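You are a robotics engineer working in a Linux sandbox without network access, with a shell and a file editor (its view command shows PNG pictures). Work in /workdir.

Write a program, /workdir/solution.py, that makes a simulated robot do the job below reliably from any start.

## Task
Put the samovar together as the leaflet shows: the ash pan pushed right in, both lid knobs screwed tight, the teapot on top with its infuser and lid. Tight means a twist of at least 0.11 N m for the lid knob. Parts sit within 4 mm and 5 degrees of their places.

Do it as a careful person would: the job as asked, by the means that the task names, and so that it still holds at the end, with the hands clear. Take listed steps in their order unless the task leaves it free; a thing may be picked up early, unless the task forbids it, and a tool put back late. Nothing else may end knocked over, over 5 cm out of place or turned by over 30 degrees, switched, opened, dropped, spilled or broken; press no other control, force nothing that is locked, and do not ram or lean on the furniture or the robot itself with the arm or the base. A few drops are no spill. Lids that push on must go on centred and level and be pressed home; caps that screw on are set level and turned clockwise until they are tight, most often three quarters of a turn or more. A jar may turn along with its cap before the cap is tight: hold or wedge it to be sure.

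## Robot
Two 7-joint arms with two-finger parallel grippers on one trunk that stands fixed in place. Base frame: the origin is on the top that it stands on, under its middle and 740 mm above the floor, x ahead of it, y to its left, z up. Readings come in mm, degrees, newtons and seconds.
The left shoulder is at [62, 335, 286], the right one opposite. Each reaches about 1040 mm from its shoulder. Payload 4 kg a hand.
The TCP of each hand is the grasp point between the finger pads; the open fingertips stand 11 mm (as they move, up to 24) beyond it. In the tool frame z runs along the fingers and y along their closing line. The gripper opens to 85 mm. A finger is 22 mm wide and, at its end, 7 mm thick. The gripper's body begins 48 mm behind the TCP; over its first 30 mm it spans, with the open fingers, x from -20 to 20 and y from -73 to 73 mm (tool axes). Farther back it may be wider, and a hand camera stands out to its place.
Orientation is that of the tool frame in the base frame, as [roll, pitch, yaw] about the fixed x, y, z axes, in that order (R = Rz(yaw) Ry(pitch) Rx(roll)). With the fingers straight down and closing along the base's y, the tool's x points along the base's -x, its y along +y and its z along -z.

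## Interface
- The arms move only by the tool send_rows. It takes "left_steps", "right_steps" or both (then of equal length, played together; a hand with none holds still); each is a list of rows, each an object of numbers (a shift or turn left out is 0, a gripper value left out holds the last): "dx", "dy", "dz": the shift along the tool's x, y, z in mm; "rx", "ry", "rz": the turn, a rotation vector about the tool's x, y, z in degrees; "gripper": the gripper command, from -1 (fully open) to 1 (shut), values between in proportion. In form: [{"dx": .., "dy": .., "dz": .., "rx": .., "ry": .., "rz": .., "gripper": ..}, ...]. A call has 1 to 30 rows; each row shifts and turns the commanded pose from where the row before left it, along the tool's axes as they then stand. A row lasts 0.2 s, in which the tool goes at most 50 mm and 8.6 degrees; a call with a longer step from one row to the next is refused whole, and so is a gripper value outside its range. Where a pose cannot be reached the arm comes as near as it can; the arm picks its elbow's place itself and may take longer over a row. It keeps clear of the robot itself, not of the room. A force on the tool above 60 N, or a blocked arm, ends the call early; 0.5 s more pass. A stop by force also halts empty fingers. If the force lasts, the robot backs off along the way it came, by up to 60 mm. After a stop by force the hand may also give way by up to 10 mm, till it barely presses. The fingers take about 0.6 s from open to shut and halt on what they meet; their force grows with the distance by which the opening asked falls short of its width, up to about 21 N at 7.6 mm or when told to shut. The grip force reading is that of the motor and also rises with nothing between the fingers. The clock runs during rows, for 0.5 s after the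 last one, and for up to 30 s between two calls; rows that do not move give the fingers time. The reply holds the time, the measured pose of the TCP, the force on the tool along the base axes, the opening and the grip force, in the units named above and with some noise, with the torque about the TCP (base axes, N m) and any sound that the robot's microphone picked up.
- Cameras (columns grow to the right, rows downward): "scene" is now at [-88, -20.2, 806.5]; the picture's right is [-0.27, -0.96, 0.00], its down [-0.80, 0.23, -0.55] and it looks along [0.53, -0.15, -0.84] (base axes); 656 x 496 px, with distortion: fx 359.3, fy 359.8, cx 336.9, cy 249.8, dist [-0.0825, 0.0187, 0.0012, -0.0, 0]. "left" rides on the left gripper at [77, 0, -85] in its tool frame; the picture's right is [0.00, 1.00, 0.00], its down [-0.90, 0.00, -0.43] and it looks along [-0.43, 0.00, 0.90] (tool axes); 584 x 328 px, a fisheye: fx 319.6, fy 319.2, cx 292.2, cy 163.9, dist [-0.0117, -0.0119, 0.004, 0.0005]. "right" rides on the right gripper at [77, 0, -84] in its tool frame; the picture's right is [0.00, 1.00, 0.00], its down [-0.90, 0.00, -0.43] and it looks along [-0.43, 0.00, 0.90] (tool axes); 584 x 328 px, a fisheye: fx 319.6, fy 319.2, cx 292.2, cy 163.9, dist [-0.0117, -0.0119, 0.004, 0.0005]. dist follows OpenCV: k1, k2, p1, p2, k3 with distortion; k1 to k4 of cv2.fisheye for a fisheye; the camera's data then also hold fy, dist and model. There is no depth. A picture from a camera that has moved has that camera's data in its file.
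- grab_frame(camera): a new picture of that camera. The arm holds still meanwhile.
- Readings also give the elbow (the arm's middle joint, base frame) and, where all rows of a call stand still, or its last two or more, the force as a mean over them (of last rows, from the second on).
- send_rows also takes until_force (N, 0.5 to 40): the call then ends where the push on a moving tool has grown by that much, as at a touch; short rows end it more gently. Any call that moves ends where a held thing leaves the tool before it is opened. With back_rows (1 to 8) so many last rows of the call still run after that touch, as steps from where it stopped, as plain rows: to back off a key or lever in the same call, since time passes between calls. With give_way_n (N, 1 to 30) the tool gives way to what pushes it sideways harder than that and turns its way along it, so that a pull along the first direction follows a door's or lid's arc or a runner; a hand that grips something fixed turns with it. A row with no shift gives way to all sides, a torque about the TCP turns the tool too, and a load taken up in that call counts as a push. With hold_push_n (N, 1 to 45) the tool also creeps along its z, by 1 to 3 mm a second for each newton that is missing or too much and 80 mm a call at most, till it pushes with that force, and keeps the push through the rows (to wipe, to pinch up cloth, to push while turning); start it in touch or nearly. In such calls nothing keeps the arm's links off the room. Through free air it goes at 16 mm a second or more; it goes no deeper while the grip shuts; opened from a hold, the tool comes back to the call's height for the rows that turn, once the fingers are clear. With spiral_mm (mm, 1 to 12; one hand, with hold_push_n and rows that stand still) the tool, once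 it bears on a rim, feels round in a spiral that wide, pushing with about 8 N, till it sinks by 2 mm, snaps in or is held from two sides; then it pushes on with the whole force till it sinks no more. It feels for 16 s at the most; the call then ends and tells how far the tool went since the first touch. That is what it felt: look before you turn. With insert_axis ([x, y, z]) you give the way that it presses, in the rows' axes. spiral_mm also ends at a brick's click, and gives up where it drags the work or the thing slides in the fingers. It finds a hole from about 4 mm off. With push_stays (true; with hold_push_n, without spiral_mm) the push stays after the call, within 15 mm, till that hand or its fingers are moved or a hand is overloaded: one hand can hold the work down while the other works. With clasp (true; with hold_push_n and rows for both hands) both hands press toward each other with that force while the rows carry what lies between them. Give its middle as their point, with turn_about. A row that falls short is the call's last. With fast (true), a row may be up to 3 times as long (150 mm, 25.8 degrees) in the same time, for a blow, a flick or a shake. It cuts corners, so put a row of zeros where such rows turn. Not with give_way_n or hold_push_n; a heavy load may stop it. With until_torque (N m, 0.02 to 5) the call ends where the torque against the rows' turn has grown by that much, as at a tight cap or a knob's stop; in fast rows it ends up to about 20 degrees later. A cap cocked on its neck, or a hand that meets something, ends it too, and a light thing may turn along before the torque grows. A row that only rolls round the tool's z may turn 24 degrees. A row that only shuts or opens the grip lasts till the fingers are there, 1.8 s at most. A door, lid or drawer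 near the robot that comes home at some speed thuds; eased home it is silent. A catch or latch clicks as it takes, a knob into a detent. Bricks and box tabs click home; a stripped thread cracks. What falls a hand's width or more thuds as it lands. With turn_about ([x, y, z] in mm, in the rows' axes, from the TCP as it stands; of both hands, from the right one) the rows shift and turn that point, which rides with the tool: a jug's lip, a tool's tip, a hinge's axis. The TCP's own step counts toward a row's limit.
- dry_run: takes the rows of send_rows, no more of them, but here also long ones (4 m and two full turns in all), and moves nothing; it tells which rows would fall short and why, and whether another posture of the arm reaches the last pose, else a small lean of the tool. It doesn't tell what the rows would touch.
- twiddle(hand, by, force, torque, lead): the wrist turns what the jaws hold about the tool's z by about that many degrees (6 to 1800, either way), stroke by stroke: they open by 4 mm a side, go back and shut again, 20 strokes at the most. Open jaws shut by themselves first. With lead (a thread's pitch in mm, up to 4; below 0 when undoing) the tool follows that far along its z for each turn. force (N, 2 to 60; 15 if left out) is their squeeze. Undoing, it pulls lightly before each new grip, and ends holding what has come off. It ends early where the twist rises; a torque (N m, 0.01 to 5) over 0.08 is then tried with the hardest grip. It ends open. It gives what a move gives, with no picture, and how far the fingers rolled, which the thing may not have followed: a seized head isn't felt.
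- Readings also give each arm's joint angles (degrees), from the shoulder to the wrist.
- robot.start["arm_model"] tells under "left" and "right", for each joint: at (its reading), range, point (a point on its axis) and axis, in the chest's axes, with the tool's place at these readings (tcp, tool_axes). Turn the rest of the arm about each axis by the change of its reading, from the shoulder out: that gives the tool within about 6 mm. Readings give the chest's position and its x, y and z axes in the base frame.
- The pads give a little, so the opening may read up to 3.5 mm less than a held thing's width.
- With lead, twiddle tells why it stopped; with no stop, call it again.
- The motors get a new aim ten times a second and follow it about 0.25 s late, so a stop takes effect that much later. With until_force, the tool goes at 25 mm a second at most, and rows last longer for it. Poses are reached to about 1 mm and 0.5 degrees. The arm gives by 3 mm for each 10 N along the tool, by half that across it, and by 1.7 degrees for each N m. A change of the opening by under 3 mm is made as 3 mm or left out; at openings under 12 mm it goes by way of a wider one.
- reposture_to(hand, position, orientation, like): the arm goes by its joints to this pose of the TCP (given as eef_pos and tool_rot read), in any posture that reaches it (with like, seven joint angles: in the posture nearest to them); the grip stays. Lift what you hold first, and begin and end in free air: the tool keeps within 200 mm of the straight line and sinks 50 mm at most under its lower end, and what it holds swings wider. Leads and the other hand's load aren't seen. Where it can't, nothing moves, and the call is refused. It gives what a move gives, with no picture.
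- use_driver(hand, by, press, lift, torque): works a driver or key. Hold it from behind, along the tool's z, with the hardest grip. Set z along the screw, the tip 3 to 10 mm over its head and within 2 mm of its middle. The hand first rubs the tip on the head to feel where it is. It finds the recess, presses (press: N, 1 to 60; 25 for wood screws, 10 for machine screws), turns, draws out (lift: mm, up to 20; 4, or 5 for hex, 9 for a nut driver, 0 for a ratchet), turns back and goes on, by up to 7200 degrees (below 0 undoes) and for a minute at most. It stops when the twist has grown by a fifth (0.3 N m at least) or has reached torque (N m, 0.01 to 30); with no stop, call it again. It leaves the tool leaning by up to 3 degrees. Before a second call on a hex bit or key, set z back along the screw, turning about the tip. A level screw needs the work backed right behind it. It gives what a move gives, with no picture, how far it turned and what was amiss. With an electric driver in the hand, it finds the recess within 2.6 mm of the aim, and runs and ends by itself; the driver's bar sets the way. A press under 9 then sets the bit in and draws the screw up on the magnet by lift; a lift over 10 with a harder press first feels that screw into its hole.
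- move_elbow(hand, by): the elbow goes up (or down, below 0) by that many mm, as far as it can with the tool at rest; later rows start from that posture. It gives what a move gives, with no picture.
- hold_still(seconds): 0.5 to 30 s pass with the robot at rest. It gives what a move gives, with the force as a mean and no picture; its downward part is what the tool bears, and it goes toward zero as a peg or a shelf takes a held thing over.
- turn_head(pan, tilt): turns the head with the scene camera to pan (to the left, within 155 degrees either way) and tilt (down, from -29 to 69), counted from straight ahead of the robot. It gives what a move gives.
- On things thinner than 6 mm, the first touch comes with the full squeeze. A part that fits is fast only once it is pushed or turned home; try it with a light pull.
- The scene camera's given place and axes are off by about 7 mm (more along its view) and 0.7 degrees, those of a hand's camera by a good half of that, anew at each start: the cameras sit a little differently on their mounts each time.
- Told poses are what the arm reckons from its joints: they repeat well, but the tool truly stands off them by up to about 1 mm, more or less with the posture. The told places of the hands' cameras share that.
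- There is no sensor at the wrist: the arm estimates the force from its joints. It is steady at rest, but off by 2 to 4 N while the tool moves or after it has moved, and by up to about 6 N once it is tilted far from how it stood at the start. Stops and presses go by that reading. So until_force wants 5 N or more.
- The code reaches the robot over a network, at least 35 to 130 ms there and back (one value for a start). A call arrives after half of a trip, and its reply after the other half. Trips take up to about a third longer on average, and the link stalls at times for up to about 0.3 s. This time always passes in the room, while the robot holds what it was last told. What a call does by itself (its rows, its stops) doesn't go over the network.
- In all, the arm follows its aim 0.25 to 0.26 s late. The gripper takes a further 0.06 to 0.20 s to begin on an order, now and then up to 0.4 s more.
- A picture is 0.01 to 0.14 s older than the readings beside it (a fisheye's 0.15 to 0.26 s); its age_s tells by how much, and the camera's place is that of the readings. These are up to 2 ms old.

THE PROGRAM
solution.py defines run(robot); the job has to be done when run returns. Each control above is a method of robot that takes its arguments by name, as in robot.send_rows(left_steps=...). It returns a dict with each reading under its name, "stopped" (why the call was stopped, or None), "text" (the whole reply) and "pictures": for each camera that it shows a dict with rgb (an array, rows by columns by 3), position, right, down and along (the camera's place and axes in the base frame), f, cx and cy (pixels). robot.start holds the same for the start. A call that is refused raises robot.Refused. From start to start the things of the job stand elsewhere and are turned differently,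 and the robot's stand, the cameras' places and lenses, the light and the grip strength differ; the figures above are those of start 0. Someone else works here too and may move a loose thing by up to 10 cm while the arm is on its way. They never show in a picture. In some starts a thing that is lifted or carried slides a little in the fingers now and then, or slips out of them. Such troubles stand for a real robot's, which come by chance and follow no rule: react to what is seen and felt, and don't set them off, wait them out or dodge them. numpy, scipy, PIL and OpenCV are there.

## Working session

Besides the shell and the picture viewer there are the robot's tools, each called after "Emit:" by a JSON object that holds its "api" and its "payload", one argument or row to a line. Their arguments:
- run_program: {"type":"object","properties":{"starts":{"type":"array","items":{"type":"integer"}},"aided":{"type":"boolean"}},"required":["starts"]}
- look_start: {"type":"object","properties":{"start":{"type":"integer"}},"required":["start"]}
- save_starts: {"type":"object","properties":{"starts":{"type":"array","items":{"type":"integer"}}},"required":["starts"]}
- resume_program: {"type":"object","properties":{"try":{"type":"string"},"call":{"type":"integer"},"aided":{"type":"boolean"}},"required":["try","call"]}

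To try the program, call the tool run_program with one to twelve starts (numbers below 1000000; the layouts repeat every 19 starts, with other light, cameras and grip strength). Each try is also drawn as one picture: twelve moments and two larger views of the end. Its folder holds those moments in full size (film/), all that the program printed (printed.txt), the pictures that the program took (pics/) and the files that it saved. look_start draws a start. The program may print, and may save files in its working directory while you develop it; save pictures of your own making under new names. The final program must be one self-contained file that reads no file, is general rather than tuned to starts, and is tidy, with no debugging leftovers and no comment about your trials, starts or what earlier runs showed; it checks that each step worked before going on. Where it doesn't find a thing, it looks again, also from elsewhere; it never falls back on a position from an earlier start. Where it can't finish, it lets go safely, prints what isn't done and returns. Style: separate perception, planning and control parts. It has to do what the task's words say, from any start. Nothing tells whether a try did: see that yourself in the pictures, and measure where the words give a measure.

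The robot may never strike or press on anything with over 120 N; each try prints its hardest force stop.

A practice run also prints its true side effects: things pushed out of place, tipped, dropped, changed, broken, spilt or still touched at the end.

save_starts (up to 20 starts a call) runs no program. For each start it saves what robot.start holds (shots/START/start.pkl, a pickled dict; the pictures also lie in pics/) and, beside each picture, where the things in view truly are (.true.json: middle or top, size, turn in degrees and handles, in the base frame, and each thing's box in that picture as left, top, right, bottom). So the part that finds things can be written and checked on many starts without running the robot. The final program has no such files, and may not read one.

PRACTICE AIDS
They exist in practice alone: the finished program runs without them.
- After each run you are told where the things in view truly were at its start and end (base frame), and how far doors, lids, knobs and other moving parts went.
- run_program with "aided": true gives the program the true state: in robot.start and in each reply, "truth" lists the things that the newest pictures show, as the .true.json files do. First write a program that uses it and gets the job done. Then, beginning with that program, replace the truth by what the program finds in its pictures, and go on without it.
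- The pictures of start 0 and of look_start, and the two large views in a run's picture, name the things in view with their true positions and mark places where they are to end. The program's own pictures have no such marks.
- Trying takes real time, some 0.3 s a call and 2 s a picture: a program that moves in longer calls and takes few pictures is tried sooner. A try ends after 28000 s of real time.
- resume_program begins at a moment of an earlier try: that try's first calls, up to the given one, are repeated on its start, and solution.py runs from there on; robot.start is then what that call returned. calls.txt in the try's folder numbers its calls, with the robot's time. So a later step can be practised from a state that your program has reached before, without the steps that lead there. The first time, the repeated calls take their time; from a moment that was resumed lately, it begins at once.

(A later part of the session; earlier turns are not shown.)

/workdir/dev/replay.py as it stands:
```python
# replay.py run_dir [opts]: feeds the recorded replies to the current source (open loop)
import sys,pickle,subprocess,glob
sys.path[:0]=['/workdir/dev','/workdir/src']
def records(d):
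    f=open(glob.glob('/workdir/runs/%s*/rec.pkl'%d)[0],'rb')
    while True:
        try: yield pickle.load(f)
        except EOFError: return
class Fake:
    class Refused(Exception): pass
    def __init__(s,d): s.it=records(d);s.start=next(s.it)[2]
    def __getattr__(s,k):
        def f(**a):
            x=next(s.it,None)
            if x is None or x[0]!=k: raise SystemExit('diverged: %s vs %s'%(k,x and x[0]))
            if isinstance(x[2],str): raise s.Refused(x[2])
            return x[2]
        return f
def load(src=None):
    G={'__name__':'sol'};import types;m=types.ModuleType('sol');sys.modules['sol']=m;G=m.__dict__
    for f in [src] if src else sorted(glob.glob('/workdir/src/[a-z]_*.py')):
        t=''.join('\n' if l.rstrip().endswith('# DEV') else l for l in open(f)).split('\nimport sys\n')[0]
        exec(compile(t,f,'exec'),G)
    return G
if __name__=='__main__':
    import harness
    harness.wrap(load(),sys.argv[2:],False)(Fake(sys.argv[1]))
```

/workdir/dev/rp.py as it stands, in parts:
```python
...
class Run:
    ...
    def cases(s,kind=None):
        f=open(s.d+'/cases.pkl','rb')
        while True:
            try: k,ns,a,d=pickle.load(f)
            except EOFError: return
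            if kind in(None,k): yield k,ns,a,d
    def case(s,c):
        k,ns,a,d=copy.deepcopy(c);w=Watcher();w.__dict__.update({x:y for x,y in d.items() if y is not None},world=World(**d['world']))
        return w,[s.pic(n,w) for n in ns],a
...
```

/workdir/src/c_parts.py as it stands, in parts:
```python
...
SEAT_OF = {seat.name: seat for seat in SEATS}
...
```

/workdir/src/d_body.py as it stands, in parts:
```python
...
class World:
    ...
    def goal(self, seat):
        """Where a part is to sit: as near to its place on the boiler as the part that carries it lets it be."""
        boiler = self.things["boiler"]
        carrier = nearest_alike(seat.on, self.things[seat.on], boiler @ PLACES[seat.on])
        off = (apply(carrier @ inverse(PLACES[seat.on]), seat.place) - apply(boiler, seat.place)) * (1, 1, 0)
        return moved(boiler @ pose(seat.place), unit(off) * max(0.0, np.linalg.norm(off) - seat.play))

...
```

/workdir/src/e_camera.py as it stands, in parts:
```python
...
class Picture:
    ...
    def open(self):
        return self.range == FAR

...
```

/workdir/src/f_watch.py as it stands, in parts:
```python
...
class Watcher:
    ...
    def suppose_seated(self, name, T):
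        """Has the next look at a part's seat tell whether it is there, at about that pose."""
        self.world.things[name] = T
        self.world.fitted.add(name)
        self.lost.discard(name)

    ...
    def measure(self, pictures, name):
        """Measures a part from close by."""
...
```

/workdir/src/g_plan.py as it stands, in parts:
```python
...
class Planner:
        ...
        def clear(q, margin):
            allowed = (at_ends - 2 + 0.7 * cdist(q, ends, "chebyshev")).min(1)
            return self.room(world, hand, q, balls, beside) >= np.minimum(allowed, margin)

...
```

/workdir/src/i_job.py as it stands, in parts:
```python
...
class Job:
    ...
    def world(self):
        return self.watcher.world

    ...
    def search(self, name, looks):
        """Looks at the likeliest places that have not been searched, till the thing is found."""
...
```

Emit:
{"api": "run_program", "payload": {
  "starts": [158,161,162,164,165,166,167,168,169,170],
  "aided": true
}}

```text
start 158: the program ran to its end; ended at 649 s after 314 calls; force stops 0; side effects: none; picture: runs/026_start158/film.png
truly, at the start (base frame, mm): samovar boiler middle [160.0, 114.0, 90.0], turned 13.0 degrees; ash pan middle [469.0, 111.0, 14.0], turned -179.0 degrees; tap handle middle [420.0, -143.0, 24.0], turned -103.0 degrees; charcoal insert middle [348.0, -12.0, 51.0], turned 141.0 degrees; boiler lid middle [23.0, -180.0, 16.0], turned 42.0 degrees; teapot ring middle [602.0, 69.0, 16.0], turned 63.0 degrees; enamel teapot middle [449.0, 283.0, 36.0], turned 40.0 degrees; tea infuser middle [534.0, 198.0, 26.0], turned 62.0 degrees; teapot lid middle [708.0, 309.0, 16.0], turned -33.0 degrees; lid knob middle [219.0, -109.0, 27.0], turned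 98.0 degrees; lid knob middle [380.0, -234.0, 11.0], turned 29.0 degrees; small parts block middle [256.0, -114.0, 15.0], turned 14.0 degrees; samovar leaflet middle [374.0, 519.0, 133.0], turned 40.0 degrees
truly, at the end (base frame, mm): samovar boiler middle [218.0, 199.0, 90.0], turned -26.0 degrees; ash pan middle [229.0, 125.0, 30.0], turned -26.0 degrees; tap handle middle [149.0, 233.0, 90.0], turned 153.0 degrees; charcoal insert middle [256.0, 179.0, 141.0], turned 130.0 degrees; boiler lid middle [264.0, -59.0, 16.0], turned -126.0 degrees; teapot ring middle [602.0, 69.0, 16.0], turned 63.0 degrees; enamel teapot middle [449.0, 283.0, 36.0], turned 40.0 degrees; tea infuser middle [534.0, 198.0, 26.0], turned 62.0 degrees; teapot lid middle [708.0, 309.0, 16.0], turned -33.0 degrees; lid knob middle [223.0, -169.0, 27.0], turned 83.0 degrees; lid knob middle [380.0, -234.0, 11.0], turned 29.0 degrees; samovar leaflet middle [374.0, 519.0, 133.0], turned 40.0 degrees
191 FORCED insert [315.  93. 321.]
261 FORCED lid [258.  62. 270.]
266 there is no way to bring the lid to its seat
271 there is no way to bring the lid to its seat
276 there is no way to bring the lid to its seat
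281 there is no way to bring the lid to its seat
286 there is no way to bring the lid to its seat
291 there is no way to bring the lid to its seat
296 there is no way to bring the lid to its seat
301 there is no way to bring the lid to its seat
306 there is no way to bring the lid to its seat
311 there is no way to bring the lid to its seat
314 Not done: lid, knob 1, knob 2, ring, teapot, infuser
314 END real 1568 s

start 161: the program ran to its end; ended at 1350 s after 556 calls; force stops 0; side effects: st insert on the floor; st lid was dropped, not set down; st crown was dropped, not set down; st insert was dropped, not set down; picture: runs/026_start161/film.png
truly, at the start (base frame, mm): samovar boiler middle [305.0, 43.0, 90.0], turned -69.0 degrees; ash pan middle [541.0, 54.0, 14.0], turned -82.0 degrees; tap handle middle [230.0, -86.0, 24.0], turned 143.0 degrees; charcoal insert middle [413.0, -110.0, 51.0], turned -40.0 degrees; boiler lid middle [73.0, -161.0, 16.0], turned -48.0 degrees; teapot ring middle [518.0, 261.0, 16.0], turned 18.0 degrees; enamel teapot middle [725.0, 276.0, 36.0], turned -99.0 degrees; tea infuser middle [695.0, 70.0, 26.0], turned 148.0 degrees; teapot lid middle [825.0, 178.0, 16.0], turned -142.0 degrees; lid knob middle [399.0, -244.0, 11.0], turned 35.0 degrees; lid knob middle [514.0, -124.0, 11.0], turned -64.0 degrees; small parts block middle [338.0, -213.0, 15.0], turned 39.0 degrees; samovar leaflet middle [382.0, 481.0, 133.0], turned 28.0 degrees
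truly, at the end (base frame, mm): samovar boiler middle [313.0, 44.0, 90.0], turned -69.0 degrees; ash pan middle [272.0, -17.0, 29.0], turned -69.0 degrees; tap handle middle [286.0, 117.0, 90.0], turned 111.0 degrees; boiler lid middle [330.0, 5.0, 170.0], turned 110.0 degrees; teapot ring middle [450.0, 43.0, 29.0], turned -76.0 degrees; enamel teapot middle [725.0, 276.0, 36.0], turned -99.0 degrees; tea infuser middle [695.0, 70.0, 26.0], turned 148.0 degrees; teapot lid middle [825.0, 178.0, 16.0], turned -142.0 degrees; lid knob middle [349.0, -46.0, 192.0], turned -13.0 degrees; lid knob middle [311.0, 57.0, 192.0], turned -57.0 degrees; samovar leaflet middle [382.0, 481.0, 133.0], turned 28.0 degrees
144 FORCED insert [ 430. -111.  267.]
177 the insert is nowhere on the table
203 FORCED lid [210. -87. 219.]
207 the lid lies otherwise than planned
385 the ring is not where it was
402 FORCED ring [382.  22. 258.]
406 the insert is not at its seat
424 the left arm finds no free way
425 the left arm finds no free way
429 reposture_to was refused: it found no way there; not
467 the insert is nowhere on the table
473 the insert is not at its seat
513 the insert is nowhere on the table
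520 the insert is not at its seat
556 reposture_to was refused: it found no way there; not
556 Not done: insert, ring, teapot, infuser, potlid
556 END real 3082 s

start 162: the program ran to its end; ended at 1395 s after 600 calls; force stops 0; side effects: st teapot on the floor; picture: runs/026_start162/film.png
truly, at the start (base frame, mm): samovar boiler middle [388.0, 167.0, 90.0], turned 55.0 degrees; ash pan middle [636.0, 157.0, 14.0], turned 23.0 degrees; tap handle middle [536.0, 97.0, 24.0], turned -161.0 degrees; charcoal insert middle [255.0, 53.0, 51.0], turned -17.0 degrees; boiler lid middle [115.0, -106.0, 16.0], turned -152.0 degrees; teapot ring middle [537.0, 321.0, 16.0], turned -83.0 degrees; enamel teapot middle [635.0, 601.0, 36.0], turned 62.0 degrees; tea infuser middle [642.0, 443.0, 26.0], turned 79.0 degrees; teapot lid middle [792.0, 409.0, 16.0], turned -57.0 degrees; lid knob middle [426.0, -138.0, 11.0], turned -76.0 degrees; lid knob middle [476.0, -75.0, 11.0], turned -92.0 degrees; small parts block middle [388.0, -103.0, 15.0], turned 49.0 degrees; samovar leaflet middle [366.0, 616.0, 133.0], turned 58.0 degrees
truly, at the end (base frame, mm): samovar boiler middle [388.0, 164.0, 90.0], turned 80.0 degrees; ash pan middle [456.0, 195.0, 30.0], turned 80.0 degrees; tap handle middle [374.0, 88.0, 90.0], turned -100.0 degrees; charcoal insert middle [396.0, 206.0, 141.0], turned 100.0 degrees; boiler lid middle [394.0, 206.0, 170.0], turned -103.0 degrees; teapot ring middle [395.0, 206.0, 200.0], turned -162.0 degrees; enamel teapot middle [1038.0, -292.0, -704.0], turned -100.0 degrees; tea infuser middle [642.0, 443.0, 26.0], turned 79.0 degrees; teapot lid middle [792.0, 409.0, 16.0], turned -57.0 degrees; lid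 knob middle [382.0, 152.0, 192.0], turned -102.0 degrees; lid knob middle [407.0, 260.0, 192.0], turned 148.0 degrees; samovar leaflet middle [366.0, 616.0, 133.0], turned 58.0 degrees
171 FORCED insert [259.  51. 193.]
235 the knob 1 lies otherwise than planned
252 FORCED knob 1 [316. -69. 103.]
324 FORCED knob 2 [198. -98.  98.]
400 FORCED ring [547. 171. 317.]
441 FORCED teapot [637. 366. 324.]
465 the teapot is nowhere on the table
469 the teapot is not at its seat
496 the teapot is nowhere on the table
501 the teapot is not at its seat
511 reposture_to was refused: it found no way there; not
514 reposture_to was refused: it found no way there; not
556 the teapot is nowhere on the table
560 the teapot is not at its seat
593 the teapot is nowhere on the table
598 the teapot is not at its seat
600 Not done: teapot, infuser, potlid
600 END real 3310 s

start 164: the program ran to its end; ended at 1367 s after 600 calls; force stops 0; side effects: none; picture: runs/026_start164/film.png
truly, at the start (base frame, mm): samovar boiler middle [363.0, 177.0, 90.0], turned -47.0 degrees; ash pan middle [572.0, 60.0, 14.0], turned 76.0 degrees; tap handle middle [236.0, 10.0, 24.0], turned -7.0 degrees; charcoal insert middle [345.0, 22.0, 51.0], turned 145.0 degrees; boiler lid middle [72.0, -139.0, 16.0], turned -125.0 degrees; teapot ring middle [153.0, 192.0, 16.0], turned -20.0 degrees; enamel teapot middle [511.0, 316.0, 36.0], turned -49.0 degrees; tea infuser middle [564.0, 203.0, 26.0], turned -136.0 degrees; teapot lid middle [707.0, 425.0, 16.0], turned 155.0 degrees; lid knob middle [364.0, -248.0, 11.0], turned -74.0 degrees; lid knob middle [398.0, -144.0, 11.0], turned -40.0 degrees; samovar leaflet middle [360.0, 495.0, 133.0], turned 44.0 degrees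; small parts block middle [298.0, -198.0, 15.0], turned 43.0 degrees
truly, at the end (base frame, mm): samovar boiler middle [401.0, 222.0, 90.0], turned -60.0 degrees; ash pan middle [370.0, 155.0, 29.0], turned -60.0 degrees; tap handle middle [362.0, 288.0, 90.0], turned 120.0 degrees; charcoal insert middle [422.0, 185.0, 141.0], turned 166.0 degrees; boiler lid middle [423.0, 186.0, 170.0], turned -62.0 degrees; teapot ring middle [182.0, 416.0, 32.0], turned -13.0 degrees; enamel teapot middle [511.0, 316.0, 36.0], turned -49.0 degrees; tea infuser middle [564.0, 211.0, 26.0], turned -142.0 degrees; teapot lid middle [707.0, 425.0, 16.0], turned 155.0 degrees; lid knob middle [449.0, 138.0, 192.0], turned -60.0 degrees; lid knob middle [397.0, 235.0, 192.0], turned 31.0 degrees; samovar leaflet middle [360.0, 495.0, 133.0], turned 44.0 degrees
71 in row 3 (right hand): the held thing left the tool;
77 there is no way to bring the pan to its seat
119 the pan does not sit right
202 FORCED insert [507. 160. 362.]
269 FORCED lid [422. 186. 247.]
290 FORCED knob 1 [452. -46.  98.]
427 FORCED ring [370. 216. 288.]
462 the ring is nowhere on the table
466 the ring is not at its seat
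490 the ring is nowhere on the table
496 the ring is not at its seat
526 the ring is nowhere on the table
532 the ring is not at its seat
560 the ring is nowhere on the table
567 the ring is not at its seat
599 the ring is nowhere on the table
600 Not done: ring, teapot, infuser, potlid
600 END real 3657 s

start 165: the program ran to its end; ended at 1109 s after 393 calls; force stops 0; side effects: st tap key on the floor; picture: runs/026_start165/film.png
truly, at the start (base frame, mm): samovar boiler middle [479.0, 126.0, 90.0], turned 4.0 degrees; ash pan middle [443.0, 273.0, 14.0], turned -62.0 degrees; tap handle middle [552.0, 253.0, 24.0], turned 89.0 degrees; charcoal insert middle [718.0, 200.0, 51.0], turned -165.0 degrees; boiler lid middle [895.0, 110.0, 16.0], turned -143.0 degrees; teapot ring middle [285.0, 291.0, 16.0], turned 91.0 degrees; enamel teapot middle [273.0, 58.0, 36.0], turned 75.0 degrees; tea infuser middle [269.0, 197.0, 26.0], turned -96.0 degrees; teapot lid middle [156.0, 253.0, 16.0], turned 0.0 degrees; lid knob middle [681.0, 435.0, 11.0], turned 124.0 degrees; lid knob middle [620.0, 393.0, 11.0], turned 110.0 degrees; samovar leaflet middle [325.0, -191.0, 133.0], turned -172.0 degrees; small parts block middle [718.0, 341.0, 15.0], turned -175.0 degrees
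truly, at the end (base frame, mm): samovar boiler middle [477.0, 113.0, 90.0], turned 24.0 degrees; ash pan middle [541.0, 74.0, 29.0], turned 24.0 degrees; charcoal insert middle [718.0, 200.0, 51.0], turned -165.0 degrees; boiler lid middle [895.0, 110.0, 16.0], turned -143.0 degrees; teapot ring middle [285.0, 291.0, 16.0], turned 91.0 degrees; enamel teapot middle [273.0, 58.0, 36.0], turned 75.0 degrees; tea infuser middle [269.0, 197.0, 26.0], turned -96.0 degrees; teapot lid middle [156.0, 253.0, 16.0], turned 0.0 degrees; lid knob middle [681.0, 435.0, 11.0], turned 124.0 degrees; lid knob middle [620.0, 393.0, 11.0], turned 110.0 degrees; samovar leaflet middle [325.0, -191.0, 133.0], turned -172.0 degrees
89 reposture_to was refused: it found no way there; not
209 FORCED handle [560. 356. 400.]
225 there is no way to bring the handle to its seat
253 the handle is nowhere on the table
259 the handle is not at its seat
272 the right arm finds no free way
298 there is no way to bring the handle to its seat
324 the handle is nowhere on the table
328 the handle is not at its seat
343 the right arm finds no free way
384 the handle is nowhere on the table
391 the handle is not at its seat
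393 Not done: handle, insert, lid, knob 1, knob 2, ring,
393 END real 2512 s

start 166: the program ran to its end; ended at 586 s after 285 calls; force stops 0; side effects: st insert is still touched; picture: runs/026_start166/film.png
truly, at the start (base frame, mm): samovar boiler middle [304.0, 195.0, 90.0], turned 48.0 degrees; ash pan middle [497.0, 165.0, 14.0], turned 166.0 degrees; tap handle middle [304.0, -190.0, 24.0], turned -176.0 degrees; charcoal insert middle [163.0, 289.0, 51.0], turned 26.0 degrees; boiler lid middle [164.0, -38.0, 16.0], turned -48.0 degrees; teapot ring middle [778.0, 384.0, 16.0], turned -97.0 degrees; enamel teapot middle [455.0, 390.0, 36.0], turned 56.0 degrees; tea infuser middle [557.0, 331.0, 26.0], turned 159.0 degrees; teapot lid middle [657.0, 325.0, 16.0], turned 142.0 degrees; lid knob middle [362.0, -120.0, 11.0], turned 63.0 degrees; lid knob middle [390.0, 14.0, 11.0], turned 21.0 degrees; small parts block middle [317.0, -69.0, 15.0], turned 58.0 degrees; samovar leaflet middle [223.0, 586.0, 133.0], turned 48.0 degrees
truly, at the end (base frame, mm): samovar boiler middle [300.0, 199.0, 90.0], turned 49.0 degrees; ash pan middle [374.0, 191.0, 29.0], turned 48.0 degrees; tap handle middle [249.0, 141.0, 90.0], turned 49.0 degrees; charcoal insert middle [129.0, 361.0, 52.0], turned 12.0 degrees; boiler lid middle [164.0, -38.0, 16.0], turned -48.0 degrees; teapot ring middle [778.0, 384.0, 16.0], turned -97.0 degrees; enamel teapot middle [455.0, 390.0, 36.0], turned 56.0 degrees; tea infuser middle [557.0, 331.0, 26.0], turned 159.0 degrees; teapot lid middle [657.0, 325.0, 16.0], turned 142.0 degrees; lid knob middle [362.0, -120.0, 11.0], turned 63.0 degrees; lid knob middle [390.0, 14.0, 11.0], turned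 21.0 degrees; samovar leaflet middle [222.0, 589.0, 133.0], turned 48.0 degrees
53 FORCED pan [490. 116. 100.]
58 there is no way to bring the pan to its seat
152 FORCED insert [309. 230. 342.]
176 the fingers bear on something on their way to the in
188 the fingers bear on something on their way to the in
200 the fingers bear on something on their way to the in
212 the fingers bear on something on their way to the in
224 the fingers bear on something on their way to the in
233 the arm fell short
246 the fingers bear on something on their way to the in
260 the fingers bear on something on their way to the in
271 the fingers bear on something on their way to the in
282 the fingers bear on something on their way to the in
285 Not done: insert, lid, knob 1, knob 2, ring, teapot,
285 END real 1608 s

start 167: the program ran to its end; ended at 1214 s after 550 calls; force stops 0; side effects: none; picture: runs/026_start167/film.png
truly, at the start (base frame, mm): samovar boiler middle [239.0, 234.0, 90.0], turned -40.0 degrees; ash pan middle [517.0, 152.0, 14.0], turned -88.0 degrees; tap handle middle [437.0, -73.0, 24.0], turned 66.0 degrees; charcoal insert middle [356.0, 5.0, 51.0], turned 12.0 degrees; boiler lid middle [164.0, 11.0, 16.0], turned 44.0 degrees; teapot ring middle [475.0, 339.0, 16.0], turned -88.0 degrees; enamel teapot middle [643.0, 455.0, 36.0], turned -173.0 degrees; tea infuser middle [563.0, 273.0, 26.0], turned 159.0 degrees; teapot lid middle [756.0, 323.0, 16.0], turned -100.0 degrees; lid knob middle [349.0, -162.0, 11.0], turned 122.0 degrees; lid knob middle [472.0, -102.0, 11.0], turned 12.0 degrees; small parts block middle [311.0, -134.0, 15.0], turned 42.0 degrees; samovar leaflet middle [378.0, 578.0, 133.0], turned 42.0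 degrees
truly, at the end (base frame, mm): samovar boiler middle [304.0, 230.0, 90.0], turned -32.0 degrees; ash pan middle [308.0, 155.0, 30.0], turned -32.0 degrees; tap handle middle [238.0, 270.0, 90.0], turned -32.0 degrees; boiler lid middle [339.0, 208.0, 170.0], turned -34.0 degrees; teapot ring middle [339.0, 207.0, 200.0], turned -90.0 degrees; enamel teapot middle [339.0, 207.0, 246.0], turned -32.0 degrees; tea infuser middle [339.0, 206.0, 268.0], turned 16.0 degrees; teapot lid middle [339.0, 205.0, 303.0], turned -119.0 degrees; lid knob middle [293.0, 239.0, 192.0], turned 5.0 degrees; lid knob middle [385.0, 178.0, 192.0], turned -35.0 degrees; samovar leaflet middle [378.0, 578.0, 133.0], turned 42.0 degrees
86 the pan lies otherwise than planned
92 the pan lies otherwise than planned
109 FORCED pan [558. 132. 102.]
114 there is no way to bring the pan to its seat
431 FORCED infuser [483. 231. 391.]
499 FORCED potlid [754. 318. 118.]
539 the handle lies otherwise than planned
550 The samovar is assembled.
550 END real 3217 s

start 168: the program ran to its end; ended at 537 s after 317 calls; force stops 0; side effects: none; picture: runs/026_start168/film.png
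truly, at the start (base frame, mm): samovar boiler middle [272.0, 172.0, 90.0], turned 141.0 degrees; ash pan middle [450.0, 226.0, 14.0], turned -19.0 degrees; tap handle middle [474.0, 111.0, 24.0], turned -25.0 degrees; charcoal insert middle [448.0, -14.0, 51.0], turned -99.0 degrees; boiler lid middle [104.0, -140.0, 16.0], turned -66.0 degrees; teapot ring middle [648.0, 210.0, 16.0], turned 88.0 degrees; enamel teapot middle [502.0, 505.0, 36.0], turned -124.0 degrees; tea infuser middle [612.0, 326.0, 26.0], turned 108.0 degrees; teapot lid middle [749.0, 422.0, 16.0], turned -145.0 degrees; lid knob middle [252.0, -46.0, 11.0], turned -80.0 degrees; lid knob middle [345.0, 15.0, 11.0], turned 156.0 degrees; small parts block middle [317.0, -81.0, 15.0], turned 50.0 degrees; samovar leaflet middle [251.0, 638.0, 133.0], turned 59.0 degrees
truly, at the end (base frame, mm): 
88 FORCED handle [347. 119. 211.]
125 there is no way to bring the handle to its seat
317 Not done: handle, insert, lid, knob 1, knob 2, ring,
317 END real 1299 s

start 169: the program ran to its end; ended at 1285 s after 571 calls; force stops 0; side effects: st crown on the floor; picture: runs/026_start169/film.png
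truly, at the start (base frame, mm): samovar boiler middle [359.0, 243.0, 90.0], turned 66.0 degrees; ash pan middle [583.0, 161.0, 14.0], turned 133.0 degrees; tap handle middle [221.0, -175.0, 24.0], turned 139.0 degrees; charcoal insert middle [147.0, 196.0, 51.0], turned 177.0 degrees; boiler lid middle [164.0, -68.0, 16.0], turned -48.0 degrees; teapot ring middle [462.0, 85.0, 16.0], turned 148.0 degrees; enamel teapot middle [610.0, 513.0, 36.0], turned 129.0 degrees; tea infuser middle [685.0, 307.0, 26.0], turned 42.0 degrees; teapot lid middle [778.0, 511.0, 16.0], turned -174.0 degrees; lid knob middle [300.0, -59.0, 11.0], turned 121.0 degrees; lid knob middle [423.0, -7.0, 11.0], turned 142.0 degrees; samovar leaflet middle [351.0, 615.0, 133.0], turned 45.0 degrees; small parts block middle [335.0, -99.0, 15.0], turned 30.0 degrees
truly, at the end (base frame, mm): samovar boiler middle [346.0, 254.0, 90.0], turned 76.0 degrees; tap handle middle [328.0, 180.0, 90.0], turned -104.0 degrees; charcoal insert middle [355.0, 297.0, 141.0], turned 68.0 degrees; boiler lid middle [355.0, 296.0, 170.0], turned 75.0 degrees; teapot ring middle [1933.0, -345.0, -712.0], turned -168.0 degrees; enamel teapot middle [610.0, 513.0, 36.0], turned 129.0 degrees; tea infuser middle [685.0, 307.0, 26.0], turned 42.0 degrees; teapot lid middle [778.0, 511.0, 16.0], turned -174.0 degrees; lid knob middle [341.0, 243.0, 192.0], turned 165.0 degrees; lid knob middle [368.0, 349.0, 192.0], turned 139.0 degrees; samovar leaflet middle [351.0, 615.0, 133.0], turned 45.0 degrees
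89 the samovar is not where it was
377 FORCED ring [393. 263. 274.]
415 the ring is nowhere on the table
423 the ring is not at its seat
458 the ring is nowhere on the table
462 the ring is not at its seat
498 the ring is nowhere on the table
502 the ring is not at its seat
530 the ring is nowhere on the table
535 the ring is not at its seat
566 the ring is nowhere on the table
571 Not done: ring, teapot, infuser, potlid
571 END real 2855 s

start 170: the program ran to its end; ended at 1042 s after 508 calls; force stops 0; side effects: st crown was dropped, not set down; st lid was dropped, not set down; st insert was dropped, not set down; picture: runs/026_start170/film.png
truly, at the start (base frame, mm): samovar boiler middle [257.0, 139.0, 90.0], turned 13.0 degrees; ash pan middle [562.0, 116.0, 14.0], turned 115.0 degrees; tap handle middle [353.0, -29.0, 24.0], turned -120.0 degrees; charcoal insert middle [453.0, -158.0, 51.0], turned 151.0 degrees; boiler lid middle [121.0, -73.0, 16.0], turned 138.0 degrees; teapot ring middle [819.0, 297.0, 16.0], turned 99.0 degrees; enamel teapot middle [522.0, 410.0, 36.0], turned -149.0 degrees; tea infuser middle [603.0, 337.0, 26.0], turned 147.0 degrees; teapot lid middle [671.0, 167.0, 16.0], turned -134.0 degrees; lid knob middle [385.0, -246.0, 11.0], turned 33.0 degrees; lid knob middle [398.0, -112.0, 33.0], turned 37.0 degrees; small parts block middle [351.0, -147.0, 15.0], turned 37.0 degrees; samovar leaflet middle [293.0, 543.0, 133.0], turned 44.0 degrees
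truly, at the end (base frame, mm): samovar boiler middle [257.0, 204.0, 90.0], turned 11.0 degrees; ash pan middle [311.0, 153.0, 30.0], turned 11.0 degrees; tap handle middle [181.0, 189.0, 90.0], turned -166.0 degrees; boiler lid middle [298.0, 213.0, 170.0], turned -170.0 degrees; teapot ring middle [298.0, 212.0, 200.0], turned -40.0 degrees; enamel teapot middle [299.0, 212.0, 246.0], turned 11.0 degrees; tea infuser middle [298.0, 212.0, 268.0], turned -67.0 degrees; teapot lid middle [298.0, 211.0, 303.0], turned -149.0 degrees; lid knob middle [244.0, 204.0, 192.0], turned -20.0 degrees; lid knob middle [352.0, 222.0, 192.0], turned 0.0 degrees; samovar leaflet middle [293.0, 543.0, 133.0], turned 44.0 degrees
36 the samovar is not where it was
36 the fingers did not get hold of the boiler's rim
60 FORCED pan [559.  98.  91.]
65 there is no way to bring the pan to its seat
147 FORCED handle [182. 188. 164.]
167 FORCED insert [438.  67. 289.]
234 FORCED lid [176. -55. 167.]
383 FORCED ring [453. 199. 280.]
448 FORCED infuser [578. 302. 185.]
493 FORCED potlid [298. 211. 405.]
508 The samovar is assembled.
508 END real 3060 s
```

```bash
cd /workdir && W=150 dev/log 026_start168 86 150 | head -50; tail -5 runs/026_start168/trace.txt | cut -c1-200; echo; W=190 dev/log 026_start167 525 550
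```

```text
[88 t198] Trouble: FORCED handle [347. 119. 211.]
[88 t198] STATE handle
[89 t198] review scene changed [] missing ['handle']
[89 t198] LOOK AT [395. 115. 12.]
[91 t202] review right changed [] missing ['handle']
[91 t202] LOOK AT [290. 325. 12.]
[95 t222] review left changed ['teapot 8'] missing ['handle']
[95 t222] LOOK AT [115. 115. 12.]
[97 t225] review left changed [] missing ['handle']
[97 t225] LOOK AT [710. 395. 12.]
[99 t237] review left changed [] missing ['handle']
[99 t237] LOOK AT [-60. -60. 12.]
[102 t247] repo right at [42.2 -60. 294.1] err [-0.4 0. 0.2] F [1. 0. -0.1] op 0.0 (array([72., -1., 0., 114., -20., 75., 70.]), array([53., -0., -18.
[103 t247] review right changed [] missing ['handle']
[103 t247] LOOK AT [185. 535. 12.]
[103 t247] LOOK AT [150. -235. 12.]
[105 t256] review right changed [] missing ['handle']
[105 t256] LOOK AT [-25. 430. 12.]
[109 t272] review left changed [] missing ['handle']
[109 t272] LOOK AT [325. 640. 12.]
[113 t280] review left changed [] missing ['handle']
[113 t280] LOOK AT [-130. 80. 12.]
[117 t293] review right changed [] missing ['handle']
[117 t293] LOOK AT [780. 255. 12.]
[121 t307] review left changed ['handle 199'] missing []
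[121 t307] LOOK AT [479.3 -29.88 25.13]
[125 t323] review left changed ['knob 2 8'] missing []
[125 t323] Trouble: there is no way to bring the handle to its seat
[125 t323] STATE handle
[126 t323] TAKE handle left table [505. 148.] lean -20 w 29.142450365358016 cost 50 [37. 60. 0. 46. -5. 90. -16.] [21. 47. 0. 75. -1. 76. -1.]
[132 t345] send left at [493. -31.9 67.8] err [-0.4 -0.3 -0.4] F [0.9 0.8 0.5] op 36.4 
[133 t345] measure handle [480.6 -29.4 25.] 1.00/0.69/0.92 1.00/0.58/0.91 <handle [2.6 0.6 1.] yaw 3.2 tilt 177.8/180>
[135 t348] send left at [486.8 -30.8 42.1] err [-0.1 0.3 -0.1] F [0.4 -0.4 -0.7] op 36.4 
[142 t357] send left at [505.3 147.9 43.8] err [-0.2 -0.3 8.2] F [0.2 -1. -0.3] op 22.4 STOP
[147 t360] measure handle [496.5 155.2 21.3] 1.00/0.73/0.95 1.00/0.79/0.94 <handle [-1.5 2.2 -2.7] yaw 3.6 tilt 179.2/180>
[147 t360] STATE handle
[148 t360] TAKE handle left table [450. 275.] lean 0 w 15.274477924120248 cost 12 [22. 33. -0. 100. 0. 46. 38.] [8. 26. -0. 114. -0. 38. 53.]
[303 t518 c120]     send left at [449.6 276.6  40.6] err [-0.2  0.6 -0.3] F [-1.9 -1.   0. ] op 22.4   
[310 t527 c120]     send left at [500.9 148.5  41. ] err [ 0.3 -0.1  4.5] F [-0.1 -1.8  0.4] op 15.6  stopped in row 11 (left hand): the force on the tool changed by as muc 
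[315 t531 c120]   measure handle [501.6 147.9  24.7] 1.00/0.78/0.95 1.00/0.79/0.95 
[317 t537 c120] Not done: handle, insert, lid, knob 1, knob 2, ring, teapot, infuser, potlid
[317 t537 c120] END real 1299 s

[531 t1171] samovar moved [-0.83 1.04 -0.08] 0.33/0.87/0.99 <boiler [-0.5 -0.9 -0.] yaw 0.3 tilt 0.0/0> <lid est-true [0.2 0.2 0.] yaw -0.1 tilt 0.0/0>
[531 t1171] inspect handle None off [-1.6 -1.79 0. -0. 0. -4.13] 0.91/0.60/0.85 0.97/0.36/0.87 <handle [-3.1 -0.5 -0.5] yaw -3.9 tilt 0.0/0>
[532 t1171] TAKE handle right table [494. 70.] lean 20 w 15.385246457467517 cost 46 [82. 35. 0. 85. 18. 47. -53.] [43. 37. -0. 96. 3. 27. -5.]
[538 t1185] send right at [221. 258.4 138.4] err [-0.3 0.4 0.1] F [0. 0.2 1.3] op 22.3 
[539 t1185] inspect handle None off [0.87 0.64 -0. 0. -0. -0.67] 1.00/0.70/0.87 1.00/0.68/0.86 <handle [0.3 0.2 -0.5] yaw -0.4 tilt 0.0/0>
[539 t1185] Trouble: the handle lies otherwise than planned
[540 t1187] STATE handle
[540 t1187] LOOK AT [250.84 262.26 107.38]
[547 t1204] samovar moved [-0.08 -0.02 -0.04] 0.30/0.88/0.98 <boiler [-0.6 -0.9 -0.] yaw 0.2 tilt 0.0/0> <lid est-true [0.1 0.3 0.] yaw -0.2 tilt 0.0/0>
[547 t1204] inspect handle None off [-0.1 -0.26 0. -0. 0. -3.54] 0.91/0.63/0.89 0.97/0.38/0.93 <handle [-1. 0.1 -0.5] yaw -3.3 tilt 0.0/0>
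[550 t1214] The samovar is assembled.
[550 t1214] END real 3217 s
```

View /workdir/runs/026_start168/film.png

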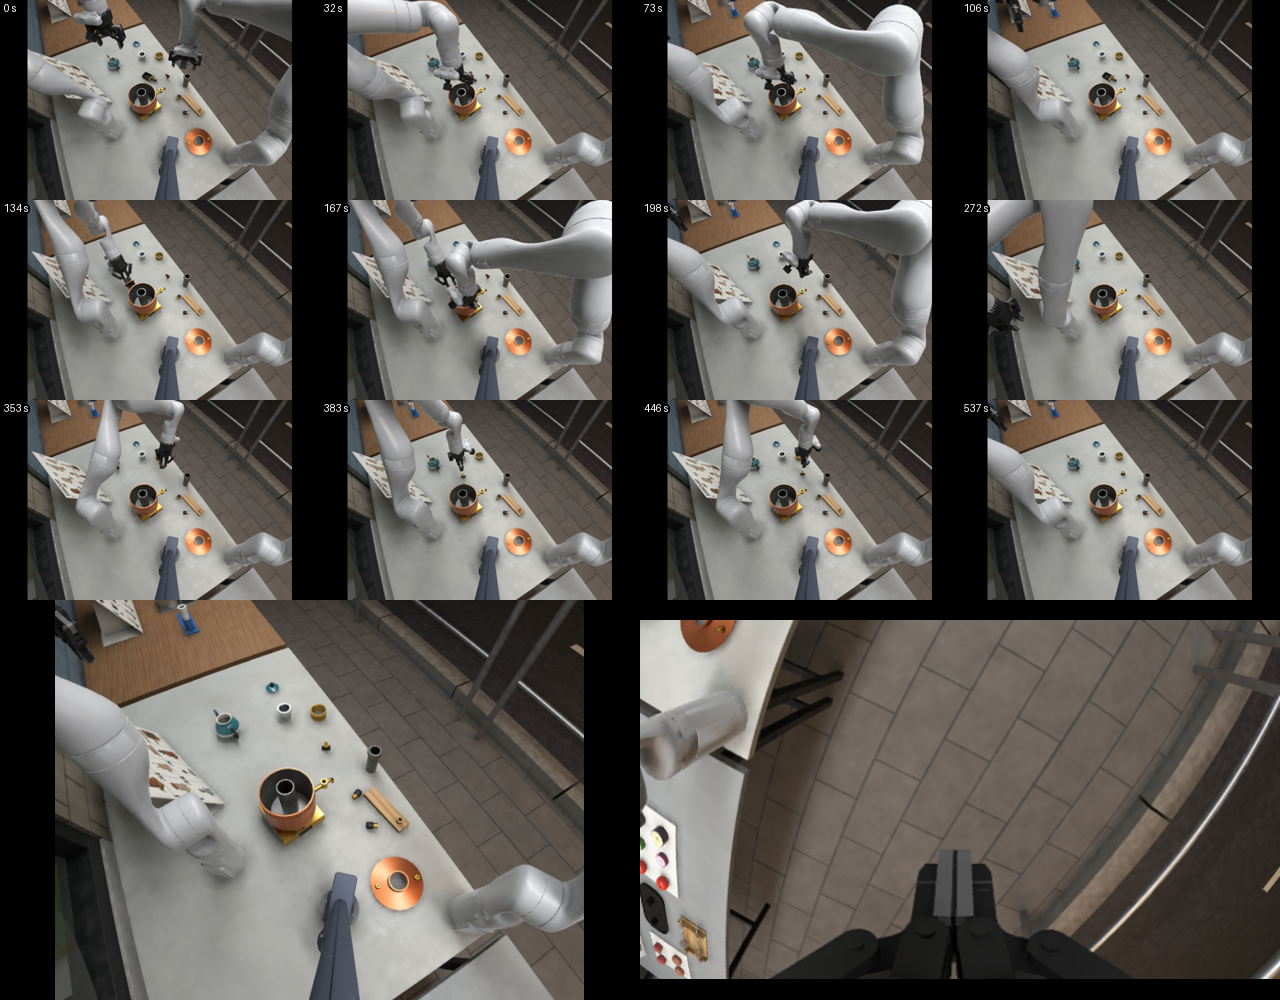

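```bash
cd /workdir && W=170 dev/log 026_start166 160 178; echo; W=170 dev/log 026_start165 209 232 | head -24; echo;  W=170 dev/log 026_start161 177 186; W=170 dev/log 026_start161 378 392; echo; W=170 dev/log 026_start158 261 266; W=170 dev/log 026_start169 84 92;  W=200 dev/log 026_start164 66 124
```

```text
[163 t395] review left changed ['insert 222'] missing []
[163 t395] TAKE insert right seat lean -30 w 45 cost 68 [65. 67. -11. 25. -22. 92. -86.] [49. 42. -0. 50. -30. 88. -89.]
[172 t424] send right at [150.6 356.7 134.7] err [-0.1 -0.2 0.5] F [0.9 -0.2 0.1] op 58.9 
[173 t424] measure insert [129.4 362.8 51.] 0.83/0.59/0.99 0.87/0.56/0.99 <insert [0.4 1.8 -1.] yaw - tilt 0.0/3>
[175 t426] send right at [146.8 358.2 127.1] err [9.6 -2.5 17.1] F [-0.4 -2.7 0.7] op 58.9 the arm fell short 
[176 t427] send right at [146.9 358.1 127.1] err [9.7 -2.6 17.1] F [-0.3 -2.6 1.] op 58.9 the arm fell short 
[176 t427] Trouble: the fingers bear on something on their way to the insert
[177 t428] STATE insert
[178 t428] TAKE insert right seat lean -30 w 45 cost 55 [61. 67. -32. 29. -1. 87. -90.] [44. 43. -13. 50. -21. 86. -94.]

[209 t479] Trouble: FORCED handle [560. 356. 400.]
[209 t479] STATE handle
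[210 t479] review scene changed [] missing ['handle', 'knob 2']
[210 t479] LOOK AT [570. 325. 12.]
[212 t483] review left changed ['knob 2 new'] missing ['handle']
[212 t483] LOOK AT [745. 220. 12.]
[214 t497] review left changed [] missing ['handle']
[214 t497] LOOK AT [395. 10. 12.]
[216 t505] review left changed [] missing ['handle']
[216 t505] LOOK AT [185. 325. 12.]
[218 t513] review left changed [] missing ['handle']
[218 t513] LOOK AT [815. 10. 12.]
[221 t519] review left changed ['handle 91', 'lid 7', 'knob 2 7'] missing []
[221 t519] LOOK AT [656.73 306.69 17.35]
[225 t534] review left changed ['knob 2 9'] missing ['handle']
[225 t534] review left changed ['block 8'] missing ['handle']
[225 t534] Trouble: there is no way to bring the handle to its seat
[225 t534] STATE handle
[226 t534] review scene changed [] missing ['handle']
[226 t534] LOOK AT [745. 45. 12.]
[228 t558] review left changed [] missing ['handle']
[228 t558] LOOK AT [395. 220. 12.]
[230 t568] review left changed [] missing ['handle']
[230 t568] LOOK AT [1025. 185. 12.]

[177 t396] review left changed [] missing ['insert']
[177 t396] Trouble: the insert is nowhere on the table
[177 t396] STATE insert
[177 t396] LOOK AT [327.48 8.63 170.63]
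[184 t417] samovar moved [-0.26 -0.69 -0.14] 0.79/0.82/0.92 <boiler [0.1 -0. -0.] yaw 0.0 tilt 0.0/0> 
[184 t417] inspect insert None off [0.84 0.2 0. 0. -0. 0.] 0.75/0.47/0.66 0.79/0.41/0.73 
[184 t417] STATE lid
[185 t417] TAKE lid left seat lean 0 w 55.3 cost 21 [88. 37. -0. 93. 0. 50. 94.] [50. 19. 0. 96. -0. 65. 154.]
[384 t906] send left at [517.8 260.3 56.] err [-0.1 -0.5 -0.3] F [-0.9 0.5 0.1] op 72.3 
[385 t906] Trouble: the ring is not where it was
[386 t907] STATE ring
[387 t907] review scene changed ['ring 98'] missing []
[387 t907] TAKE ring left seat lean 0 w 57.6 cost 4 [20. 36. -0. 96. 0. 48. 100.] [50. 19. 0. 96. -0. 66. 78.]
[392 t914] send left at [510. 161.5 55.6] err [0. 0.2 -0.7] F [0.6 0.1 -0.7] op 72.3 

[261 t530] Trouble: FORCED lid [258. 62. 270.]
[261 t530] STATE lid
[262 t530] review scene changed ['block 46', 'knob 2 61', 'lid 120'] missing []
[262 t530] LOOK AT [263.85 -57.7 15.75]
[266 t540] Trouble: there is no way to bring the lid to its seat
[266 t540] STATE lid
[89 t188] Trouble: the samovar is not where it was
[90 t194] send right at [292.7 240.2 358.6] err [2.8 -0.2 -0.9] F [-1.3 -0.6 0.6] op 28.3 
[70 t172] in fingers pan [0. -0.35 -0.21 -0. 0. -0.] 0.93/0.71/0.93 op 13.9 <pan [-0.7 -0.1 0.2] yaw 0.3 tilt 0.1/0>
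[71 t174] send right at [490.2 -51. 47.] err [0.6 -0.7 6.1] F [0. -0.6 -1.9] op 0.0 stopped in row 3 (right hand): the held thing left the tool; the comma 
[71 t174] Trouble: stopped in row 3 (right hand): the held thing left the tool; the commanded pose is now the measured one
[72 t175] STATE pan
[73 t175] review scene changed ['pan 33'] missing []
[73 t175] LOOK AT [447.99 -35.24 12.54]
[77 t213] Trouble: there is no way to bring the pan to its seat
[77 t213] STATE pan
[78 t213] TAKE pan right seat lean -30 w 14 cost 72 [21. 66. -11. 43. -5. 97. -30.] [65. 31. -19. 123. 81. 32. 57.]
[83 t246] send right at [499. -37.4 53.3] err [0.2 -0.1 0.2] F [0.3 0.7 1.1] op 28.1 
[84 t246] measure pan [447.3 -34.8 13.9] 0.99/0.79/0.91 0.71/0.73/0.93 <pan [-1.7 0.2 -0.1] yaw 0.4 tilt 0.0/0>
[86 t248] send right at [484.6 -36. 28.7] err [-0.2 0.5 -0.2] F [-1. 0.4 1.6] op 28.1 
[95 t267] samovar moved [0.05 0.58 0.09] 0.21/0.86/0.86 <boiler [0.7 -0.1 -0.] yaw 0.3 tilt 0.0/0> 
[98 t273] samovar moved [-0.05 -0. -0.6] 0.93/0.85/0.94 <boiler [1.1 0.1 0.] yaw -0.3 tilt 0.0/0> 
[99 t275] send left at [464.7 209.5 210.9] err [-0.3 0. -0.] F [-0.1 0.4 1.3] op 28.4 
[100 t275] samovar moved [0.16 -0.06 0.31] 0.88/0.75/0.95 <boiler [0.9 -0.2 0.] yaw 0.0 tilt 0.0/0> 
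[101 t278] send left at [464.9 209.6 165.1] err [0.1 -0. -0.8] F [0.6 1. 1.4] op 28.4 
[105 t281] samovar moved [0.41 0.19 -0.24] 0.03/0.71/0.67 <boiler [0.2 -0.3 0.] yaw 0.0 tilt 0.0/0> 
[107 t284] send right at [271.8 97.7 44.9] err [-1.7 -1. -0.2] F [-3.9 -1.6 -3.4] op 13.9 
[108 t286] send right at [275.2 100.6 44.2] err [-6.1 -2.6 -0.4] F [-9.9 -6.3 -2.5] op 13.9 
[109 t288] send right at [290.2 109.4 41.5] err [-11.4 -5.6 -3.1] F [-17.4 -11.4 -3.8] op 13.9 
[110 t290] send right at [312.6 122.5 41.7] err [-10.9 -5.1 -2.9] F [-17.5 -10.8 -0.5] op 13.9 
[111 t295] send right at [335. 136.1 42.9] err [-15.3 -7. -1.7] F [-1.5 1. -1.4] op 13.9 STOP
[112 t295] pan short -4.6
[119 t302] samovar moved [-0.9 2.39 0.39] 0.39/0.83/0.79 <boiler [1.1 -0.8 -1.] yaw 0.4 tilt 0.0/1> 
[119 t302] inspect pan None off [0. -3.78 -0. 0. -0. -0.55] 0.56/0.53/0.93 0.69/0.58/0.94 <pan [-1.1 -2.2 0.6] yaw -0.1 tilt 0.0/2>
[119 t302] Trouble: the pan does not sit right
[119 t302] STATE pan
[119 t302] LOOK AT [333.72 134.07 15.25]
```

```bash
cd /workdir && cat > /tmp/t5.py <<'EOF'
import re,glob,collections,numpy as np
D=collections.defaultdict(list)
for f in glob.glob('/workdir/runs/02[2456]*/trace.txt'):
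    for l in open(f):
        m=re.search(r'inspect (\w+).*?\] ((?:[\d.]+/[\d.]+/[\d.]+ ?)+)',l)
        if m:
            v=np.array([[float(x) for x in t.split('/')] for t in m[2].split()]);D[m[1]].append(round(np.average(v[:,1]*v[:,2],weights=v[:,0]+1e-3),2))
for k,v in D.items(): print(k,len(v),np.sort(v)[:8],np.median(v))
EOF
python3 /tmp/t5.py; cat > /tmp/t6.py <<'EOF'
from rp import *
import f_watch,sys
M=[]
bf=f_watch.best_fit
def b(*a,**k):
    r=bf(*a,**k);M.append(r[0]);return r
f_watch.best_fit=b
for run in sys.argv[1:]:
    R=Run(run);out=[]
    for c in R.cases('measure'):
        name=c[2][0]
        nxt={'handle':['insert'],'insert':['lid'],'lid':['knob 1','knob 2','ring'],'ring':['teapot'],'teapot':['infuser'],'infuser':['potlid']}.get(name,[])
        if name not in c[3]['world']['fitted']: continue
        for n in nxt:
            w,ps,a=R.case(c)
            if n in w.world.fitted: continue
            w.suppose_seated(n,w.world.goal(SEAT_OF[n]));M.clear()
            try: w.measure(ps[-1:],n)
            except Exception as e: pass
            out.append('%s %.2f'%(n,max(M or [-1])))
    print(run,out,flush=True)
EOF
(dev/py /tmp/t6.py 024_start114 024_start116 024_start119 > /tmp/o1 2>&1 &  dev/py /tmp/t6.py 026_start167 026_start170 025_start148 > /tmp/o2 2>&1; wait; cat /tmp/o1 /tmp/o2)
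```

```text
pan 29 [0.49 0.51 0.51 0.52 0.53 0.53 0.55 0.55] 0.59
handle 25 [0.36 0.37 0.41 0.44 0.44 0.45 0.46 0.46] 0.53
insert 19 [0.3  0.51 0.56 0.65 0.65 0.66 0.68 0.7 ] 0.72
lid 15 [0.59 0.66 0.68 0.72 0.73 0.73 0.74 0.74] 0.74
knob 36 [0.37 0.39 0.39 0.4  0.42 0.43 0.43 0.44] 0.485
ring 11 [0.34 0.39 0.39 0.42 0.43 0.46 0.47 0.47] 0.46
teapot 8 [0.71 0.73 0.74 0.76 0.76 0.77 0.78 0.81] 0.76
infuser 8 [0.6  0.62 0.63 0.64 0.64 0.65 0.66 0.71] 0.64
potlid 7 [0.66 0.7  0.71 0.72 0.75 0.77 0.79] 0.72
024_start114 ['insert 0.14', 'lid 0.09', 'knob 1 0.12', 'knob 2 0.01', 'ring 0.07', 'teapot 0.03', 'infuser 0.34', 'potlid 0.39']
024_start116 ['insert 0.00', 'lid 0.09', 'knob 1 0.05', 'knob 2 0.01', 'ring 0.08', 'teapot 0.04', 'infuser 0.33', 'potlid 0.28']
024_start119 ['insert 0.00', 'lid 0.12', 'knob 1 0.04', 'knob 2 0.01', 'ring 0.09', 'teapot 0.03', 'infuser 0.29', 'potlid 0.39']
026_start167 ['insert 0.00', 'lid 0.09', 'knob 1 0.03', 'knob 2 0.02', 'ring 0.06', 'teapot 0.04', 'infuser 0.30', 'potlid 0.33']
026_start170 ['insert 0.21', 'lid 0.12', 'knob 1 0.00', 'knob 2 0.03', 'ring 0.16', 'teapot 0.03', 'infuser 0.37', 'potlid 0.45']
025_start148 ['insert 0.00', 'lid 0.12', 'knob 1 0.03', 'knob 2 0.01', 'ring 0.04', 'knob 2 0.02', 'ring 0.04', 'teapot 0.03', 'infuser 0.32', 'potlid 0.33']
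```

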